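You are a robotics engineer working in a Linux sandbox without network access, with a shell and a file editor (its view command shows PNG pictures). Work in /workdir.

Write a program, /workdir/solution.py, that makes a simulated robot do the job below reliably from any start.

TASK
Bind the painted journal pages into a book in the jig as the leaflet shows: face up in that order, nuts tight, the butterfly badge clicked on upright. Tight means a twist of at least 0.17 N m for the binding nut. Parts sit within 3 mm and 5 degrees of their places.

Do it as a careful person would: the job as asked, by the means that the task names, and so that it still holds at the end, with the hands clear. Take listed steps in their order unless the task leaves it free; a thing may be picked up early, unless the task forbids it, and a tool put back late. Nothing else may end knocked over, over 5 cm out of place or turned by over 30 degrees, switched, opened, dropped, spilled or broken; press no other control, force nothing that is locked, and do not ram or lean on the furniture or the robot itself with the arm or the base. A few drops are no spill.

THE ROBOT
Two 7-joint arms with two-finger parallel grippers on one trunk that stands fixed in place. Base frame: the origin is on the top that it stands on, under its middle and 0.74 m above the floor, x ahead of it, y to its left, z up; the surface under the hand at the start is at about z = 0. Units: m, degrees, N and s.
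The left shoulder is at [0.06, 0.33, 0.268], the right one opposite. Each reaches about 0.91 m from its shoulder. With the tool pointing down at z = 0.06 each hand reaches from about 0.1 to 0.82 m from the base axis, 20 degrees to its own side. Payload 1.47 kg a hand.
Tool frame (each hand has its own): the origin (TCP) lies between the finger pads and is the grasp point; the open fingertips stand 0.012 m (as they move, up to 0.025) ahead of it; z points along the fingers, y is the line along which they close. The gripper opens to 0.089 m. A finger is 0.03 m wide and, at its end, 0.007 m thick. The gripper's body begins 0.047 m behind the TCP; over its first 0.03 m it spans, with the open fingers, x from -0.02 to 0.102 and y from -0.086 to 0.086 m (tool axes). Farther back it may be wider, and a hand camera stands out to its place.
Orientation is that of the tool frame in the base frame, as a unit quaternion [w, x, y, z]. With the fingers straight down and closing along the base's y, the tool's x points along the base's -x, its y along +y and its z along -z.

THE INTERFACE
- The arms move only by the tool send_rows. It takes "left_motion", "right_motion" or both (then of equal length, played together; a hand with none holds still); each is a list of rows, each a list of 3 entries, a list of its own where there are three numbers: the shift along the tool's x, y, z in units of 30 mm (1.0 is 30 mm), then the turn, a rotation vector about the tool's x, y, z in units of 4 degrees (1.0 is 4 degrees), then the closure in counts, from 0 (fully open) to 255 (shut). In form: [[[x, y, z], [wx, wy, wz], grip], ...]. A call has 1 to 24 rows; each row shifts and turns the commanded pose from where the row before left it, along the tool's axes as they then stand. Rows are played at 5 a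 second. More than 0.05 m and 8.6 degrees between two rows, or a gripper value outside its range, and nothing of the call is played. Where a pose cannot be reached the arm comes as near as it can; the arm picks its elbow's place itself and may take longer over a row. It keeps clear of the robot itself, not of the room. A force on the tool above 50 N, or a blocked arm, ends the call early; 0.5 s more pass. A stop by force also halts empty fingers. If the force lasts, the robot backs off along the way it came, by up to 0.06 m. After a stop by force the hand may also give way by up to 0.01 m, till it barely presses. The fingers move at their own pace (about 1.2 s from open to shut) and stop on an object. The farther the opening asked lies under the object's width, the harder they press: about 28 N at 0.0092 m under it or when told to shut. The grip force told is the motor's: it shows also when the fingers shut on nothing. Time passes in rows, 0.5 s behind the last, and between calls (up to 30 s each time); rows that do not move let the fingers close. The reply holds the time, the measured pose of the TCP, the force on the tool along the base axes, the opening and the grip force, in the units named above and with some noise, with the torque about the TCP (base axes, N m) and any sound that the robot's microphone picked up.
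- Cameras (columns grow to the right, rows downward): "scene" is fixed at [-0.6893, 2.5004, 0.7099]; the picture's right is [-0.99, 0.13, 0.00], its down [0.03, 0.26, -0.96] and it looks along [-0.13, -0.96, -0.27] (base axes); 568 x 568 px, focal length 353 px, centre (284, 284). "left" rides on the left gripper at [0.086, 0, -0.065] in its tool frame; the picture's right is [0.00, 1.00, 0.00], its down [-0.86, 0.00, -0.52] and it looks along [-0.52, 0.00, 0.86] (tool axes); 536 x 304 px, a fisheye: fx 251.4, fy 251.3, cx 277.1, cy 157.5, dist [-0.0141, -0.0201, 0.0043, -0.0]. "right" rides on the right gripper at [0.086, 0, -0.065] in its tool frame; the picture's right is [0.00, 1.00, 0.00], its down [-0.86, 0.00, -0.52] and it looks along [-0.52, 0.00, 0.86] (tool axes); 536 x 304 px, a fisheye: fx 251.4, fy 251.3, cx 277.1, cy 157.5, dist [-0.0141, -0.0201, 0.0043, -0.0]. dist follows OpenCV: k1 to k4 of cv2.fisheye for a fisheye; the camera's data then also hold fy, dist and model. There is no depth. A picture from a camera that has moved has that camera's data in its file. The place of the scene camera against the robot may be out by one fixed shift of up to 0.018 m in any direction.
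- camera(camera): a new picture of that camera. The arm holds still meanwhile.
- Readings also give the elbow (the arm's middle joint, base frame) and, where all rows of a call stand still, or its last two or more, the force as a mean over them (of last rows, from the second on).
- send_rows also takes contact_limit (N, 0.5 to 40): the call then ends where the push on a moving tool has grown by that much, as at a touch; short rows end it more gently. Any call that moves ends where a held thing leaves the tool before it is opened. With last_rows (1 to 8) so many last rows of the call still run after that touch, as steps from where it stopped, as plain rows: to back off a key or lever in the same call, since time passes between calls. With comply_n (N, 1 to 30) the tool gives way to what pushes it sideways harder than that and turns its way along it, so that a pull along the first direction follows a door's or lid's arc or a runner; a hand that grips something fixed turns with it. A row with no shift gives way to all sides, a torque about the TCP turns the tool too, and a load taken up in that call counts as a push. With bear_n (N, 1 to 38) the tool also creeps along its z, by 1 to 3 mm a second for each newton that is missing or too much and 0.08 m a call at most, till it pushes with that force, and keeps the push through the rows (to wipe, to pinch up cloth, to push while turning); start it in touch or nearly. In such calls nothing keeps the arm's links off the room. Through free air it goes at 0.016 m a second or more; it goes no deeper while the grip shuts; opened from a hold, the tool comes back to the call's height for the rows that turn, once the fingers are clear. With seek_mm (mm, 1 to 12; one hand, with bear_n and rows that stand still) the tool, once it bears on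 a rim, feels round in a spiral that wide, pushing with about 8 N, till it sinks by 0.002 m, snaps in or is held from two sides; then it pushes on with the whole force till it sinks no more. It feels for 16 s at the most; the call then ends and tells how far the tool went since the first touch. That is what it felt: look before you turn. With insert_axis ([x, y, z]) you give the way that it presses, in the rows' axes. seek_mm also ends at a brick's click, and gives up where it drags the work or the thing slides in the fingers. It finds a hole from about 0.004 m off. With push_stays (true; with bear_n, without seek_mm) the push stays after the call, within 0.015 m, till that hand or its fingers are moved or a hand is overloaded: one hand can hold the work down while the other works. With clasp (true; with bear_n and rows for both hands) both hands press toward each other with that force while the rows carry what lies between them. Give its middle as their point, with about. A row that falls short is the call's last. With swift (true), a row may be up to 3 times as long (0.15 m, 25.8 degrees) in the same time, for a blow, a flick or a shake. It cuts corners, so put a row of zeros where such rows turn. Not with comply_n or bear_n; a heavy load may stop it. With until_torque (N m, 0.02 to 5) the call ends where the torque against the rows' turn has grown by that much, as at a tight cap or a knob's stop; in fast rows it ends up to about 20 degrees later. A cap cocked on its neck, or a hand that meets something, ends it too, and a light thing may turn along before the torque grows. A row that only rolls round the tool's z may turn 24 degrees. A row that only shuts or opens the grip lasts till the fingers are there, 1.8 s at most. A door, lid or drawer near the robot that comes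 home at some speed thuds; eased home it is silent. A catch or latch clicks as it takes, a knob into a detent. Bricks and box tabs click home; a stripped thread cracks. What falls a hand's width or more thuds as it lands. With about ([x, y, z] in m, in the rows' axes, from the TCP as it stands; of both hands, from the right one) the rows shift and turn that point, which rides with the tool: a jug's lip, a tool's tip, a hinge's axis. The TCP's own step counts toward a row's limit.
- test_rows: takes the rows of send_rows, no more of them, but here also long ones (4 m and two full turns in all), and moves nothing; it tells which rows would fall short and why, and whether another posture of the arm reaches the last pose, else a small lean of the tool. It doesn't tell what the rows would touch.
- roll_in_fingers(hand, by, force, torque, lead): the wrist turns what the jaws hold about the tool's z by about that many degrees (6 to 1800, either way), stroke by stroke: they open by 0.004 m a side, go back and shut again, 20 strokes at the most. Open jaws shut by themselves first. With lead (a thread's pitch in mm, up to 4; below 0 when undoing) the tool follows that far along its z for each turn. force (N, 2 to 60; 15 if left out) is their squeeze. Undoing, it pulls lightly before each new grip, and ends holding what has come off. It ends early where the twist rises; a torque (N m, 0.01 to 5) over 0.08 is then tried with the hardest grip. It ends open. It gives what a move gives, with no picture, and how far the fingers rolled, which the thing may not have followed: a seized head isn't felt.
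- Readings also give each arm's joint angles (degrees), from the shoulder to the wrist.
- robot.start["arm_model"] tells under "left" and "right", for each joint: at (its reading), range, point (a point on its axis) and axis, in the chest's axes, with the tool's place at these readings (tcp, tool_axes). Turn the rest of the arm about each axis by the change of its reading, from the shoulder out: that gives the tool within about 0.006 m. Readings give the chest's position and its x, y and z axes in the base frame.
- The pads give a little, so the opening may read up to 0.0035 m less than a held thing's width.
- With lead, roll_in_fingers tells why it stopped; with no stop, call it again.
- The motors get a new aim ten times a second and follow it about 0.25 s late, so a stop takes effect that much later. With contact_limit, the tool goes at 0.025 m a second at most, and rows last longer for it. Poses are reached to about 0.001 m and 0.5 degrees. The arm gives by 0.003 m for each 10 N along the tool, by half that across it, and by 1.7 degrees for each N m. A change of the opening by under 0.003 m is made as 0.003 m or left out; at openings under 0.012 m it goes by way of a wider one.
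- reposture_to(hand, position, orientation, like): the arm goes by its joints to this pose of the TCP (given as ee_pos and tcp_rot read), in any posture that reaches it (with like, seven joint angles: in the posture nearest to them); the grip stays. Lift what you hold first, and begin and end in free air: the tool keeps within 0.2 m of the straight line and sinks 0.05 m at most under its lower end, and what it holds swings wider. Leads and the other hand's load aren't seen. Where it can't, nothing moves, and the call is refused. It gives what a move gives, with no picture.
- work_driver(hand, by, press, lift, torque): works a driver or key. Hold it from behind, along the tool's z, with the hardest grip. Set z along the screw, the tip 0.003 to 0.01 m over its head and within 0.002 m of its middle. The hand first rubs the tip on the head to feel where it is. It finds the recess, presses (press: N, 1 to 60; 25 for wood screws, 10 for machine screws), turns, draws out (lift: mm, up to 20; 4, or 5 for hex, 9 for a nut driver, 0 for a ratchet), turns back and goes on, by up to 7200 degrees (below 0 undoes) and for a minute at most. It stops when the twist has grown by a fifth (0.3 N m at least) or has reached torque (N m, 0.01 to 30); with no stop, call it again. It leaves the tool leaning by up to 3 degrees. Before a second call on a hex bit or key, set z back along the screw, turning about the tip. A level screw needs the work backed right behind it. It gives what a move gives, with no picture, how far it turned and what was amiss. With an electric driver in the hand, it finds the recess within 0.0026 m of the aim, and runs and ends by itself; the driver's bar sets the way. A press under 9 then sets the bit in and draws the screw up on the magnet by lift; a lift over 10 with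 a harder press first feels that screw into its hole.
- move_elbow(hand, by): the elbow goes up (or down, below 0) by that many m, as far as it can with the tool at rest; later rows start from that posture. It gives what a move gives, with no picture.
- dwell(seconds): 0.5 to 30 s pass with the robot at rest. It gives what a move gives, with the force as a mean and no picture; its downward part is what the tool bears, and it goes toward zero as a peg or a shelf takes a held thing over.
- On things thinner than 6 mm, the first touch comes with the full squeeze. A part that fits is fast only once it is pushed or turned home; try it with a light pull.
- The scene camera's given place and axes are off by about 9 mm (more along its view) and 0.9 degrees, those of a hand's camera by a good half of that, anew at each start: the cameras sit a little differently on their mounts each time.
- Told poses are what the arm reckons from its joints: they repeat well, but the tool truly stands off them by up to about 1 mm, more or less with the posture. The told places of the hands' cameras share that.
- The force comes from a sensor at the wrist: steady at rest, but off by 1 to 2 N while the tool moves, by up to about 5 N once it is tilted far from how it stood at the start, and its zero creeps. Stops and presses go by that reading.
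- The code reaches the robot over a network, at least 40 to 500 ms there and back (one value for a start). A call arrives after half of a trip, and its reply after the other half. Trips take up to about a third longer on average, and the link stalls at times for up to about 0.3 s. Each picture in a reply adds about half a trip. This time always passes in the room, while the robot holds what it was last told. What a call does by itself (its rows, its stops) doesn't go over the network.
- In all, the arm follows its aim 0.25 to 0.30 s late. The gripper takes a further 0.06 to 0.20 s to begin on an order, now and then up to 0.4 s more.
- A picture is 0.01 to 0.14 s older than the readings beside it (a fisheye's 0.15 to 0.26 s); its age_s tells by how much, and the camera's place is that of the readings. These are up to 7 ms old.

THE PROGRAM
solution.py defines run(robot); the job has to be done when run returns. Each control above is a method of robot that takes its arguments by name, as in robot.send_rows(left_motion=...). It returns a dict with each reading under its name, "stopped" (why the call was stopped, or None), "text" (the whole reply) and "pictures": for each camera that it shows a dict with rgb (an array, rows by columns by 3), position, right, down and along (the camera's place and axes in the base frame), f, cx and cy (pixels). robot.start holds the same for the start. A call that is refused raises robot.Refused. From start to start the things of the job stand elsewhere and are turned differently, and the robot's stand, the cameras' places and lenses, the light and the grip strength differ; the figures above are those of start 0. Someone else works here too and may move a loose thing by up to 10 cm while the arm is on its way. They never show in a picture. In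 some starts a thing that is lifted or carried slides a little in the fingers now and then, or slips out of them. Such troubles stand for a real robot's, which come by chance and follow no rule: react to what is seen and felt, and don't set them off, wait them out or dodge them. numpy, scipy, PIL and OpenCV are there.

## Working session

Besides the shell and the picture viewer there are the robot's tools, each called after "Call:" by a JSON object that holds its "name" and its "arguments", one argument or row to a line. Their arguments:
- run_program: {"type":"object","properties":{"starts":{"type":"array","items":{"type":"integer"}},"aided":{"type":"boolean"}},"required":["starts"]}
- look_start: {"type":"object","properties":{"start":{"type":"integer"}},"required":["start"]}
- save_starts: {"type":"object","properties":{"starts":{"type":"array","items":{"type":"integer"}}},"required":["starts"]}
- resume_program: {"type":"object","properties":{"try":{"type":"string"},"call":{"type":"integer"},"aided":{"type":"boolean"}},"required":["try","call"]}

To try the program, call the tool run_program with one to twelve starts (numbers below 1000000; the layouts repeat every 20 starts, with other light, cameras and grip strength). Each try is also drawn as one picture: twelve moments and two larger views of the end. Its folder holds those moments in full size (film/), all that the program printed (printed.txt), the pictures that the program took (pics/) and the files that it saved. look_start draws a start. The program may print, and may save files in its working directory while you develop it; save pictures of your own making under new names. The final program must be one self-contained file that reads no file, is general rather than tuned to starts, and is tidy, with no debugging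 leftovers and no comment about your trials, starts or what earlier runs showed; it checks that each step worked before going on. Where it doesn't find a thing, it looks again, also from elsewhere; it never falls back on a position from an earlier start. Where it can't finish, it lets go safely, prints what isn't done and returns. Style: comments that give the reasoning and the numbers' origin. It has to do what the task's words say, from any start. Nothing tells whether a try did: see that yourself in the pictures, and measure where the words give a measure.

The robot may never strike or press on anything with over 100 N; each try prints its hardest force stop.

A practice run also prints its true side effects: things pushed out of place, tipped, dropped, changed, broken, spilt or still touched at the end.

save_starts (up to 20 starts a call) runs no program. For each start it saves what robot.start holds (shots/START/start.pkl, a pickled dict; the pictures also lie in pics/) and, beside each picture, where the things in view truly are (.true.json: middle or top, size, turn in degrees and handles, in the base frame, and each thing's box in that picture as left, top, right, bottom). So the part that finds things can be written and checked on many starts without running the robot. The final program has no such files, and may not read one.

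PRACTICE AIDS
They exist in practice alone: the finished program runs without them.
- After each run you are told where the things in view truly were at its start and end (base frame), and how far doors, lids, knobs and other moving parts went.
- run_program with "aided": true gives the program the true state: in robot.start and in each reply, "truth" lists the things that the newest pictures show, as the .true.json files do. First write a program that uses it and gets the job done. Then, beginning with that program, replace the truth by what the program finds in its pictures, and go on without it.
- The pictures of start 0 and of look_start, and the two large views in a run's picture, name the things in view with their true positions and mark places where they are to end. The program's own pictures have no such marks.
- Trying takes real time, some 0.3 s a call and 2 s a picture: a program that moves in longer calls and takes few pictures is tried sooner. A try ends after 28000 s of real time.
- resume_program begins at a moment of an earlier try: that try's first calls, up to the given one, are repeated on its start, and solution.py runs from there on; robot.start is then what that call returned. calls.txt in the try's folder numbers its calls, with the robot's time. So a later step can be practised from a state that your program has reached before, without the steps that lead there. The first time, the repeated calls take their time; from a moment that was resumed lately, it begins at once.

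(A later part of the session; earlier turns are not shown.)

Call:
{"name": "run_program", "arguments": {
  "starts": [2,4,16,18,103,105,107,111,113,114,115,117],
  "aided": true
}}

```text
start 2: the program ran to its end; ended at 1203 s after 656 calls; force stops 0; side effects: none; picture: runs/029_start2/film.png
truly, at the start (base frame, m): red painted page middle [0.253, -0.355, 0.03], turned -86.0 degrees; yellow butterfly page middle [0.409, 0.315, 0.03], turned -93.0 degrees; teal painted page middle [0.253, 0.315, 0.03], turned -88.0 degrees; white intention page middle [0.409, 0.16, 0.03], turned -95.0 degrees; front cover middle [0.409, -0.355, 0.033], turned -87.0 degrees; spine strip middle [0.266, -0.19, 0.022], turned -90.0 degrees; binding nut middle [0.161, 0.113, 0.006], turned 108.0 degrees; binding nut middle [0.277, -0.138, 0.015], turned 68.0 degrees; butterfly badge middle [0.412, -0.127, 0.015], turned 84.0 degrees; back cover middle [0.286, -0.02, 0.044], turned -90.0 degrees; binding board middle [0.331, -0.02, 0.018], turned -90.0 degrees; binding leaflet middle [0.598, -0.02, 0.133], turned -90.0 degrees
truly, at the end (base frame, m): red painted page middle [0.287, -0.02, 0.033], turned -90.0 degrees; yellow butterfly page middle [0.287, -0.02, 0.036], turned -90.0 degrees; teal painted page middle [0.286, -0.02, 0.038], turned -90.0 degrees; front cover middle [0.286, -0.019, 0.045], turned -90.0 degrees; spine strip middle [0.286, 0.033, 0.047], turned -90.0 degrees; binding nut middle [0.251, 0.033, 0.055], turned 90.0 degrees; binding nut middle [0.323, 0.033, 0.055], turned 54.0 degrees; butterfly badge middle [0.301, -0.029, 0.05], turned -88.0 degrees; yellow brush cloth middle [0.311, 0.527, 0.021], its own corners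 [[0.232, 0.443, 0.004], [0.315, 0.508, 0.001], [0.359, 0.613, 0.001], [0.201, 0.515, 0.001]], 23% lying open; small blue canvas middle [0.591, -0.53, 0.009], turned -86.0 degrees; small green canvas middle [0.591, 0.47, 0.009], turned -176.0 degrees
[136] done: find the jig and the parts
[191] done: lay the red page on the posts
[259] done: lay the yellow page on the posts
[292]   the right hand did not get where it was sent: stopped in row 3 (right hand): the held thing left the tool; the commanded pose is now the measured one
[349] done: lay the teal page on the posts
[414] done: lay the white page on the posts
[471] done: lay the front cover on the posts
[536] done: lay the spine strip on the posts
[763] done: tighten the far nut
[782]   the fingers met something on their way down to the nut
[808]   the fingers met something on their way down to the nut
[872]   the right hand does not hold the nut
[1113] done: tighten the near nut
[1196] done: click the badge on

start 4: the program ran to its end; ended at 1035 s after 560 calls; force stops 0; side effects: none; picture: runs/029_start4/film.png
truly, at the start (base frame, m): red painted page middle [0.253, -0.355, 0.03], turned -86.0 degrees; yellow butterfly page middle [0.409, 0.315, 0.03], turned -93.0 degrees; teal painted page middle [0.253, 0.315, 0.03], turned -88.0 degrees; white intention page middle [0.409, 0.16, 0.03], turned -95.0 degrees; front cover middle [0.409, -0.355, 0.033], turned -87.0 degrees; spine strip middle [0.266, -0.19, 0.022], turned -90.0 degrees; binding nut middle [0.269, 0.133, 0.015], turned -150.0 degrees; binding nut middle [0.17, 0.291, 0.011], turned 131.0 degrees; butterfly badge middle [0.396, -0.051, 0.015], turned 42.0 degrees; binding leaflet middle [0.598, -0.02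, 0.133], turned -90.0 degrees; binding board middle [0.331, -0.02, 0.018], turned -90.0 degrees; back cover middle [0.286, -0.02, 0.044], turned -90.0 degrees; small green canvas middle [0.591, 0.47, 0.009], turned -176.0 degrees
truly, at the end (base frame, m): red painted page middle [0.286, -0.019, 0.033], turned -90.0 degrees; front cover middle [0.286, -0.019, 0.045], turned -90.0 degrees; spine strip middle [0.286, 0.033, 0.047], turned -90.0 degrees; binding nut middle [0.25, 0.033, 0.055], turned 117.0 degrees; butterfly badge middle [0.301, -0.029, 0.05], turned -92.0 degrees; yellow brush cloth middle [0.311, 0.527, 0.021], its own corners [[0.232, 0.443, 0.004], [0.315, 0.508, 0.001], [0.359, 0.613, 0.001], [0.201, 0.515, 0.001]], 23% lying open; small blue canvas middle [0.591, -0.53, 0.009], turned -86.0 degrees; small green canvas middle [0.591, 0.47, 0.009], turned -176.0 degrees
[129] done: find the jig and the parts
[177] done: lay the red page on the posts
[235] done: lay the yellow page on the posts
[295] done: lay the teal page on the posts
[345] done: lay the white page on the posts
[402] done: lay the front cover on the posts
[462] done: lay the spine strip on the posts
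[681] done: tighten the far nut
[954] done: tighten the near nut
[1030] done: click the badge on

start 16: the program ran to its end; ended at 1131 s after 560 calls; force stops 0; side effects: none; picture: runs/029_start16/film.png
truly, at the start (base frame, m): red painted page middle [0.253, -0.355, 0.03], turned -86.0 degrees; yellow butterfly page middle [0.409, 0.315, 0.03], turned -93.0 degrees; teal painted page middle [0.253, 0.315, 0.03], turned -88.0 degrees; white intention page middle [0.409, 0.16, 0.03], turned -95.0 degrees; front cover middle [0.409, -0.355, 0.033], turned -87.0 degrees; spine strip middle [0.266, -0.19, 0.022], turned -90.0 degrees; binding nut middle [0.183, -0.043, 0.015], turned 58.0 degrees; binding nut middle [0.165, 0.352, 0.01], turned -69.0 degrees; butterfly badge middle [0.43, -0.015, 0.015], turned 98.0 degrees; back cover middle [0.286, -0.02, 0.044], turned -90.0 degrees; binding board middle [0.331, -0.02, 0.018], turned -90.0 degrees; binding leaflet middle [0.598, -0.02, 0.133], turned -90.0 degrees; small blue canvas middle [0.591, -0.53, 0.009], turned -86.0 degrees
truly, at the end (base frame, m): red painted page middle [0.287, -0.019, 0.033], turned -90.0 degrees; front cover middle [0.286, -0.02, 0.045], turned -90.0 degrees; spine strip middle [0.286, 0.033, 0.047], turned -90.0 degrees; binding nut middle [0.323, 0.033, 0.055], turned 47.0 degrees; binding nut middle [0.251, 0.033, 0.055], turned -86.0 degrees; butterfly badge middle [0.301, -0.03, 0.05], turned -90.0 degrees; yellow brush cloth middle [0.311, 0.527, 0.021], its own corners [[0.232, 0.443, 0.004], [0.315, 0.508, 0.001], [0.359, 0.613, 0.001], [0.201, 0.515, 0.001]], 23% lying open; small blue canvas middle [0.591, -0.53, 0.009], turned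 -86.0 degrees; small green canvas middle [0.591, 0.47, 0.009], turned -176.0 degrees
[144] done: find the jig and the parts
[205] done: lay the red page on the posts
[276] done: lay the yellow page on the posts
[338] done: lay the teal page on the posts
[395] done: lay the white page on the posts
[459] done: lay the front cover on the posts
[525] done: lay the spine strip on the posts
[762] done: tighten the far nut
[1055] done: tighten the near nut
[1124] done: click the badge on

start 18: the program ran to its end; ended at 1091 s after 600 calls; force stops 0; side effects: none; picture: runs/029_start18/film.png
truly, at the start (base frame, m): red painted page middle [0.203, -0.405, 0.03], turned -86.0 degrees; yellow butterfly page middle [0.359, 0.265, 0.03], turned -93.0 degrees; teal painted page middle [0.203, 0.265, 0.03], turned -88.0 degrees; white intention page middle [0.359, 0.11, 0.03], turned -95.0 degrees; front cover middle [0.359, -0.405, 0.033], turned -87.0 degrees; spine strip middle [0.216, -0.24, 0.022], turned -90.0 degrees; binding nut middle [0.118, -0.01, 0.011], turned -101.0 degrees; binding nut middle [0.176, -0.167, 0.015], turned 167.0 degrees; butterfly badge middle [0.407, -0.212, 0.015], turned -9.0 degrees; binding leaflet middle [0.548, -0.07, 0.133], turned -90.0 degrees; binding board middle [0.281, -0.07, 0.018], turned -90.0 degrees; back cover middle [0.236, -0.07, 0.044], turned -90.0 degrees; small blue canvas middle [0.541, -0.58, 0.009], turned -86.0 degrees
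truly, at the end (base frame, m): red painted page middle [0.237, -0.069, 0.033], turned -90.0 degrees; front cover middle [0.237, -0.069, 0.045], turned -90.0 degrees; spine strip middle [0.237, -0.017, 0.047], turned -90.0 degrees; binding nut middle [0.273, -0.017, 0.055], turned 151.0 degrees; butterfly badge middle [0.252, -0.079, 0.05], turned -90.0 degrees; yellow brush cloth middle [0.261, 0.477, 0.021], its own corners [[0.182, 0.393, 0.004], [0.266, 0.458, 0.001], [0.309, 0.563, 0.001], [0.151, 0.465, 0.001]], 23% lying open; small blue canvas middle [0.541, -0.58, 0.009], turned -86.0 degrees; small green canvas middle [0.541, 0.42, 0.009], turned -176.0 degrees
[129] done: find the jig and the parts
[178] done: lay the red page on the posts
[247] done: lay the yellow page on the posts
[319] done: lay the teal page on the posts
[377] done: lay the white page on the posts
[432] done: lay the front cover on the posts
[504] done: lay the spine strip on the posts
[766] done: tighten the far nut
[1014] done: tighten the near nut
[1087] done: click the badge on

start 103: the program ran to its end; ended at 1317 s after 638 calls; force stops 0; side effects: none; picture: runs/029_start103/film.png
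truly, at the start (base frame, m): red painted page middle [0.253, -0.255, 0.03], turned -86.0 degrees; yellow butterfly page middle [0.409, 0.415, 0.03], turned -93.0 degrees; teal painted page middle [0.253, 0.415, 0.03], turned -88.0 degrees; white intention page middle [0.409, 0.26, 0.03], turned -95.0 degrees; front cover middle [0.409, -0.255, 0.033], turned -87.0 degrees; spine strip middle [0.266, -0.09, 0.022], turned -90.0 degrees; binding nut middle [0.181, 0.238, 0.015], turned 99.0 degrees; binding nut middle [0.163, 0.426, 0.006], turned -33.0 degrees; butterfly badge middle [0.426, 0.031, 0.015], turned 6.0 degrees; binding leaflet middle [0.598, 0.08, 0.133], turned -90.0 degrees; back cover middle [0.286, 0.08, 0.044], turned -90.0 degrees; binding board middle [0.331, 0.08, 0.018], turned -90.0 degrees
truly, at the end (base frame, m): red painted page middle [0.287, 0.081, 0.033], turned -90.0 degrees; yellow butterfly page middle [0.286, 0.081, 0.036], turned -90.0 degrees; teal painted page middle [0.286, 0.081, 0.038], turned -90.0 degrees; white intention page middle [0.287, 0.081, 0.041], turned -90.0 degrees; front cover middle [0.287, 0.081, 0.045], turned -90.0 degrees; spine strip middle [0.286, 0.133, 0.047], turned -90.0 degrees; binding nut middle [0.25, 0.133, 0.055], turned 79.0 degrees; binding nut middle [0.322, 0.133, 0.055], turned -142.0 degrees; butterfly badge middle [0.302, 0.071, 0.05], turned -90.0 degrees; yellow brush cloth middle [0.311, 0.627, 0.021], its own corners [[0.232, 0.543, 0.004], [0.316, 0.608, 0.001], [0.359, 0.713, 0.001], [0.201, 0.615, 0.001]], 23% lying open; small green canvas middle [0.591, 0.57, 0.009], turned -176.0 degrees
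[152] done: find the jig and the parts
[218] done: lay the red page on the posts
[287] done: lay the yellow page on the posts
[381] done: lay the teal page on the posts
[449] done: lay the white page on the posts
[516] done: lay the front cover on the posts
[583] done: lay the spine strip on the posts
[657]   the left hand did not get where it was sent: stopped in row 12 (left hand): the held thing left the tool; the commanded pose is now the measured one
[929] done: tighten the far nut
[1232] done: tighten the near nut
[1309] done: click the badge on

start 105: the program ran to its end; ended at 1021 s after 544 calls; force stops 0; side effects: none; picture: runs/029_start105/film.png
truly, at the start (base frame, m): red painted page middle [0.203, -0.355, 0.03], turned -86.0 degrees; yellow butterfly page middle [0.359, 0.315, 0.03], turned -93.0 degrees; teal painted page middle [0.203, 0.315, 0.03], turned -88.0 degrees; white intention page middle [0.359, 0.16, 0.03], turned -95.0 degrees; front cover middle [0.359, -0.355, 0.033], turned -87.0 degrees; spine strip middle [0.216, -0.19, 0.022], turned -90.0 degrees; binding nut middle [0.14, 0.131, 0.015], turned 73.0 degrees; binding nut middle [0.235, 0.074, 0.015], turned 38.0 degrees; butterfly badge middle [0.384, -0.07, 0.015], turned -57.0 degrees; binding leaflet middle [0.548, -0.02, 0.133], turned -90.0 degrees; back cover middle [0.236, -0.02, 0.044], turned -90.0 degrees; binding board middle [0.281, -0.02, 0.018], turned -90.0 degrees; small blue canvas middle [0.541, -0.53, 0.009], turned -86.0 degrees
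truly, at the end (base frame, m): red painted page middle [0.236, -0.019, 0.033], turned -90.0 degrees; yellow butterfly page middle [0.236, -0.019, 0.036], turned -90.0 degrees; teal painted page middle [0.236, -0.019, 0.038], turned -90.0 degrees; white intention page middle [0.236, -0.019, 0.041], turned -90.0 degrees; front cover middle [0.237, -0.019, 0.045], turned -90.0 degrees; spine strip middle [0.237, 0.033, 0.047], turned -90.0 degrees; binding nut middle [0.2, 0.033, 0.055], turned 56.0 degrees; binding nut middle [0.272, 0.033, 0.055], turned 25.0 degrees; butterfly badge middle [0.252, -0.029, 0.05], turned -90.0 degrees; yellow brush cloth middle [0.261, 0.527, 0.021], its own corners [[0.182, 0.443, 0.004], [0.266, 0.508, 0.001], [0.309, 0.613, 0.001], [0.151, 0.515, 0.001]], 23% lying open; small blue canvas middle [0.541, -0.53, 0.009], turned -86.0 degrees; small green canvas middle [0.541, 0.47, 0.009], turned -176.0 degrees
[134] done: find the jig and the parts
[194] done: lay the red page on the posts
[266] done: lay the yellow page on the posts
[324] done: lay the teal page on the posts
[380] done: lay the white page on the posts
[439] done: lay the front cover on the posts
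[508] done: lay the spine strip on the posts
[720] done: tighten the far nut
[939] done: tighten the near nut
[1015] done: click the badge on

start 107: the program ran to its end; ended at 999 s after 546 calls; force stops 0; side effects: none; picture: runs/029_start107/film.png
truly, at the start (base frame, m): red painted page middle [0.203, -0.455, 0.03], turned -86.0 degrees; yellow butterfly page middle [0.359, 0.215, 0.03], turned -93.0 degrees; teal painted page middle [0.203, 0.215, 0.03], turned -88.0 degrees; white intention page middle [0.359, 0.06, 0.03], turned -95.0 degrees; front cover middle [0.359, -0.455, 0.033], turned -87.0 degrees; spine strip middle [0.216, -0.29, 0.022], turned -90.0 degrees; binding nut middle [0.23, 0.121, 0.015], turned -14.0 degrees; binding nut middle [0.231, 0.08, 0.015], turned 90.0 degrees; butterfly badge middle [0.378, -0.094, 0.015], turned -46.0 degrees; binding leaflet middle [0.548, -0.12, 0.133], turned -90.0 degrees; binding board middle [0.281, -0.12, 0.018], turned -90.0 degrees; back cover middle [0.236, -0.12, 0.044], turned -90.0 degrees; small blue canvas middle [0.541, -0.63, 0.009], turned -86.0 degrees
truly, at the end (base frame, m): red painted page middle [0.236, -0.119, 0.033], turned -90.0 degrees; yellow butterfly page middle [0.236, -0.119, 0.036], turned -90.0 degrees; teal painted page middle [0.236, -0.12, 0.038], turned -90.0 degrees; front cover middle [0.236, -0.119, 0.045], turned -90.0 degrees; spine strip middle [0.236, -0.067, 0.047], turned -90.0 degrees; binding nut middle [0.272, -0.067, 0.055], turned -25.0 degrees; binding nut middle [0.2, -0.067, 0.055], turned 74.0 degrees; butterfly badge middle [0.251, -0.129, 0.05], turned -91.0 degrees; yellow brush cloth middle [0.261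, 0.427, 0.021], its own corners [[0.182, 0.343, 0.004], [0.266, 0.408, 0.001], [0.309, 0.513, 0.001], [0.151, 0.415, 0.001]], 23% lying open; small blue canvas middle [0.541, -0.63, 0.009], turned -86.0 degrees; small green canvas middle [0.541, 0.37, 0.009], turned -176.0 degrees
[132] done: find the jig and the parts
[181] done: lay the red page on the posts
[241] done: lay the yellow page on the posts
[314] done: lay the teal page on the posts
[372] done: lay the white page on the posts
[424] done: lay the front cover on the posts
[493] done: lay the spine strip on the posts
[704] done: tighten the far nut
[931] done: tighten the near nut
[993] done: click the badge on

start 111: the program ran to its end; ended at 670 s after 516 calls; force stops 0; side effects: none; picture: runs/029_start111/film.png
truly, at the start (base frame, m): red painted page middle [0.253, -0.405, 0.03], turned -86.0 degrees; yellow butterfly page middle [0.409, 0.265, 0.03], turned -93.0 degrees; teal painted page middle [0.253, 0.265, 0.03], turned -88.0 degrees; white intention page middle [0.409, 0.11, 0.03], turned -95.0 degrees; front cover middle [0.409, -0.405, 0.033], turned -87.0 degrees; spine strip middle [0.266, -0.24, 0.022], turned -90.0 degrees; binding nut middle [0.193, -0.038, 0.015], turned 95.0 degrees; binding nut middle [0.192, -0.127, 0.015], turned 96.0 degrees; butterfly badge middle [0.421, -0.054, 0.015], turned -57.0 degrees; binding leaflet middle [0.6, -0.078, 0.133], turned -89.0 degrees; binding board middle [0.331, -0.07, 0.018], turned -90.0 degrees; back cover middle [0.286, -0.07, 0.044], turned -90.0 degrees; small blue canvas middle [0.591, -0.58, 0.009], turned -86.0 degrees
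truly, at the end (base frame, m): front cover middle [0.286, -0.07, 0.045], turned -90.0 degrees; spine strip middle [0.286, -0.018, 0.047], turned -90.0 degrees; binding nut middle [0.193, -0.038, 0.015], turned 96.0 degrees; binding nut middle [0.192, -0.127, 0.015], turned 96.0 degrees; butterfly badge middle [0.421, -0.054, 0.015], turned -57.0 degrees; yellow brush cloth middle [0.311, 0.477, 0.021], its own corners [[0.232, 0.393, 0.004], [0.316, 0.458, 0.001], [0.359, 0.563, 0.001], [0.201, 0.465, 0.001]], 23% lying open; small blue canvas middle [0.591, -0.58, 0.009], turned -86.0 degrees
[133] done: find the jig and the parts
[183] done: lay the red page on the posts
[246] done: lay the yellow page on the posts
[314] done: lay the teal page on the posts
[374] done: lay the white page on the posts
[434] done: lay the front cover on the posts
[495] done: lay the spine strip on the posts
[507]   neither hand can take the nut where it lies
[529]   neither hand can take the nut where it lies
[554]   neither hand can take the nut where it lies
[573]   neither hand can take the nut where it lies
[600]   neither hand can take the nut where it lies
[627]   neither hand can take the nut where it lies
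[646]   neither hand can take the nut where it lies
[669]   neither hand can take the nut where it lies
[669] NOT done: tighten the far nut; tighten the near nut; click the badge on

start 113: the program ran to its end; ended at 984 s after 537 calls; force stops 0; side effects: none; picture: runs/029_start113/film.png
truly, at the start (base frame, m): red painted page middle [0.253, -0.405, 0.03], turned -86.0 degrees; yellow butterfly page middle [0.409, 0.265, 0.03], turned -93.0 degrees; teal painted page middle [0.253, 0.265, 0.03], turned -88.0 degrees; white intention page middle [0.409, 0.11, 0.03], turned -95.0 degrees; front cover middle [0.409, -0.405, 0.033], turned -87.0 degrees; spine strip middle [0.266, -0.24, 0.022], turned -90.0 degrees; binding nut middle [0.212, 0.149, 0.015], turned -73.0 degrees; binding nut middle [0.282, 0.156, 0.015], turned -111.0 degrees; butterfly badge middle [0.44, -0.017, 0.015], turned 101.0 degrees; back cover middle [0.286, -0.07, 0.044], turned -90.0 degrees; binding board middle [0.331, -0.07, 0.018], turned -90.0 degrees; binding leaflet middle [0.598, -0.07, 0.133], turned -90.0 degrees
truly, at the end (base frame, m): front cover middle [0.286, -0.07, 0.045], turned -90.0 degrees; spine strip middle [0.287, -0.017, 0.047], turned -90.0 degrees; binding nut middle [0.323, -0.017, 0.055], turned -84.0 degrees; binding nut middle [0.251, -0.017, 0.055], turned -127.0 degrees; butterfly badge middle [0.301, -0.08, 0.05], turned -93.0 degrees; yellow brush cloth middle [0.311, 0.477, 0.021], its own corners [[0.232, 0.393, 0.004], [0.315, 0.458, 0.001], [0.359, 0.563, 0.001], [0.201, 0.465, 0.001]], 23% lying open; small blue canvas middle [0.591, -0.58, 0.009], turned -86.0 degrees
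[128] done: find the jig and the parts
[181] done: lay the red page on the posts
[238] done: lay the yellow page on the posts
[303] done: lay the teal page on the posts
[356] done: lay the white page on the posts
[407] done: lay the front cover on the posts
[465] done: lay the spine strip on the posts
[678] done: tighten the far nut
[899] done: tighten the near nut
[978] done: click the badge on

start 114: the program ran to its end; ended at 1440 s after 699 calls; force stops 0; side effects: none; picture: runs/029_start114/film.png
truly, at the start (base frame, m): red painted page middle [0.203, -0.405, 0.03], turned -86.0 degrees; yellow butterfly page middle [0.359, 0.265, 0.03], turned -93.0 degrees; teal painted page middle [0.203, 0.265, 0.03], turned -88.0 degrees; white intention page middle [0.359, 0.11, 0.03], turned -95.0 degrees; front cover middle [0.359, -0.405, 0.033], turned -87.0 degrees; spine strip middle [0.216, -0.24, 0.022], turned -90.0 degrees; binding nut middle [0.128, 0.015, 0.015], turned -135.0 degrees; binding nut middle [0.155, 0.185, 0.015], turned 62.0 degrees; butterfly badge middle [0.337, -0.178, 0.015], turned -92.0 degrees; binding leaflet middle [0.548, -0.07, 0.133], turned -90.0 degrees; back cover middle [0.236, -0.07, 0.044], turned -90.0 degrees; binding board middle [0.281, -0.07, 0.018], turned -90.0 degrees; small blue canvas middle [0.541, -0.58, 0.009], turned -86.0 degrees
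truly, at the end (base frame, m): red painted page middle [0.237, -0.07, 0.033], turned -89.0 degrees; yellow butterfly page middle [0.236, -0.07, 0.036], turned -89.0 degrees; teal painted page middle [0.236, -0.07, 0.038], turned -89.0 degrees; front cover middle [0.236, -0.07, 0.045], turned -90.0 degrees; spine strip middle [0.236, -0.018, 0.047], turned -90.0 degrees; binding nut middle [0.272, -0.018, 0.055], turned -150.0 degrees; binding nut middle [0.2, -0.018, 0.055], turned 46.0 degrees; butterfly badge middle [0.337, -0.178, 0.015], turned -92.0 degrees; yellow brush cloth middle [0.261, 0.477, 0.021], its own corners [[0.182, 0.393, 0.004], [0.266, 0.458, 0.001], [0.309, 0.563, 0.001], [0.151, 0.465, 0.001]], 23% lying open; small blue canvas middle [0.541, -0.58, 0.009], turned -86.0 degrees; small green canvas middle [0.541, 0.42, 0.009], turned -176.0 degrees
[152] done: find the jig and the parts
[212] done: lay the red page on the posts
[281] done: lay the yellow page on the posts
[349] done: lay the teal page on the posts
[428] done: lay the white page on the posts
[467]   the right hand did not get where it was sent: stopped in row 4 (right hand): the held thing left the tool; the commanded pose is now the measured one
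[537] done: lay the front cover on the posts
[618] done: lay the spine strip on the posts
[857] done: tighten the far nut
[903]   the right hand did not get where it was sent: stopped in row 1 (right hand): the held thing left the tool; the commanded pose is now the measured one
[1222]   the nut is not down on the strip
[1259]   the nut did not get tight: the jaws are shut, and hold nothing
[1294]   the nut did not get tight: the jaws are shut, and hold nothing
[1329]   the nut did not get tight: the jaws are shut, and hold nothing
[1364]   the nut did not get tight: the jaws are shut, and hold nothing
[1400]   the nut did not get tight: the jaws are shut, and hold nothing
[1434]   the nut did not get tight: the jaws are shut, and hold nothing
[1434] NOT done: tighten the near nut; click the badge on

start 115: the program ran to its end; ended at 1360 s after 669 calls; force stops 0; side effects: none; picture: runs/029_start115/film.png
truly, at the start (base frame, m): red painted page middle [0.253, -0.255, 0.03], turned -86.0 degrees; yellow butterfly page middle [0.409, 0.415, 0.03], turned -93.0 degrees; teal painted page middle [0.253, 0.415, 0.03], turned -88.0 degrees; white intention page middle [0.409, 0.26, 0.03], turned -95.0 degrees; front cover middle [0.409, -0.255, 0.033], turned -87.0 degrees; spine strip middle [0.266, -0.09, 0.022], turned -90.0 degrees; binding nut middle [0.204, 0.301, 0.015], turned -176.0 degrees; binding nut middle [0.132, -0.017, 0.006], turned -177.0 degrees; butterfly badge middle [0.399, 0.148, 0.015], turned -142.0 degrees; back cover middle [0.286, 0.08, 0.044], turned -90.0 degrees; binding board middle [0.331, 0.08, 0.018], turned -90.0 degrees; binding leaflet middle [0.6, 0.085, 0.133], turned -89.0 degrees
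truly, at the end (base frame, m): red painted page middle [0.286, 0.08, 0.033], turned -90.0 degrees; yellow butterfly page middle [0.286, 0.08, 0.036], turned -90.0 degrees; teal painted page middle [0.286, 0.08, 0.038], turned -90.0 degrees; white intention page middle [0.286, 0.081, 0.041], turned -90.0 degrees; front cover middle [0.285, 0.081, 0.045], turned -90.0 degrees; spine strip middle [0.286, 0.133, 0.047], turned -90.0 degrees; binding nut middle [0.25, 0.133, 0.055], turned 77.0 degrees; binding nut middle [0.322, 0.132, 0.055], turned 169.0 degrees; butterfly badge middle [0.399, 0.148, 0.015], turned -142.0 degrees; yellow brush cloth middle [0.311, 0.627, 0.021], its own corners [[0.232, 0.543, 0.004], [0.315, 0.608, 0.001], [0.359, 0.713, 0.001], [0.201, 0.615, 0.001]], 23% lying open; small green canvas middle [0.591, 0.57, 0.009], turned -176.0 degrees
[149] done: find the jig and the parts
[207] done: lay the red page on the posts
[270] done: lay the yellow page on the posts
[336] done: lay the teal page on the posts
[396] done: lay the white page on the posts
[465] done: lay the front cover on the posts
[531] done: lay the spine strip on the posts
[776] done: tighten the far nut
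[1101]   the nut is not down on the strip
[1134]   the nut did not get tight: the jaws are shut, and hold nothing
[1169]   the nut did not get tight: the jaws are shut, and hold nothing
[1217]   the nut did not get tight: the grip shut on nothing
[1251]   the nut did not get tight: the jaws are shut, and hold nothing
[1286]   the nut did not get tight: the jaws are shut, and hold nothing
[1319]   the nut did not get tight: the jaws are shut, and hold nothing
[1353]   the nut did not get tight: the jaws are shut, and hold nothing
[1353] NOT done: tighten the near nut; click the badge on

start 117: the program ran to its end; ended at 451 s after 288 calls; force stops 0; side effects: none; picture: runs/029_start117/film.png
truly, at the start (base frame, m): red painted page middle [0.253, -0.305, 0.03], turned -86.0 degrees; yellow butterfly page middle [0.409, 0.365, 0.03], turned -93.0 degrees; teal painted page middle [0.253, 0.365, 0.03], turned -88.0 degrees; white intention page middle [0.409, 0.21, 0.03], turned -95.0 degrees; front cover middle [0.409, -0.305, 0.033], turned -87.0 degrees; spine strip middle [0.266, -0.14, 0.022], turned -90.0 degrees; binding nut middle [0.184, 0.098, 0.015], turned 64.0 degrees; binding nut middle [0.289, 0.181, 0.015], turned -15.0 degrees; butterfly badge middle [0.413, 0.011, 0.015], turned 55.0 degrees; back cover middle [0.286, 0.03, 0.044], turned -90.0 degrees; binding leaflet middle [0.598, 0.03, 0.133], turned -90.0 degrees; binding board middle [0.331, 0.03, 0.018], turned -90.0 degrees; small blue canvas middle [0.591, -0.48, 0.009], turned -86.0 degrees
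truly, at the end (base frame, m): red painted page middle [0.287, 0.031, 0.033], turned -90.0 degrees; yellow butterfly page middle [0.409, 0.365, 0.03], turned -93.0 degrees; teal painted page middle [0.253, 0.365, 0.03], turned -88.0 degrees; white intention page middle [0.409, 0.21, 0.03], turned -95.0 degrees; front cover middle [0.409, -0.305, 0.033], turned -87.0 degrees; spine strip middle [0.266, -0.14, 0.022], turned -90.0 degrees; binding nut middle [0.184, 0.098, 0.015], turned 64.0 degrees; binding nut middle [0.289, 0.181, 0.015], turned -15.0 degrees; butterfly badge middle [0.413, 0.011, 0.015], turned 55.0 degrees; yellow brush cloth middle [0.311, 0.577, 0.021], its own corners [[0.232, 0.493, 0.004], [0.315, 0.558, 0.001], [0.359, 0.663, 0.001], [0.201, 0.565, 0.001]], 23% lying open; small green canvas middle [0.591, 0.52, 0.009], turned -176.0 degrees; small blue canvas middle [0.591, -0.48, 0.009], turned -86.0 degrees
[150] done: find the jig and the parts
[246]   the red page does not lie flat on the posts
[276]   the red page does not lie flat on the posts
[305]   the red page does not lie flat on the posts
[335]   the red page does not lie flat on the posts
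[363]   the red page does not lie flat on the posts
[391]   the red page does not lie flat on the posts
[421]   the red page does not lie flat on the posts
[450]   the red page does not lie flat on the posts
[450] NOT done: lay the red page on the posts; lay the yellow page on the posts; lay the teal page on the posts; lay the white page on the posts; lay the front cover on the posts; lay the spine strip on the posts; tighten the far nut; tighten the near nut; click the badge on
```

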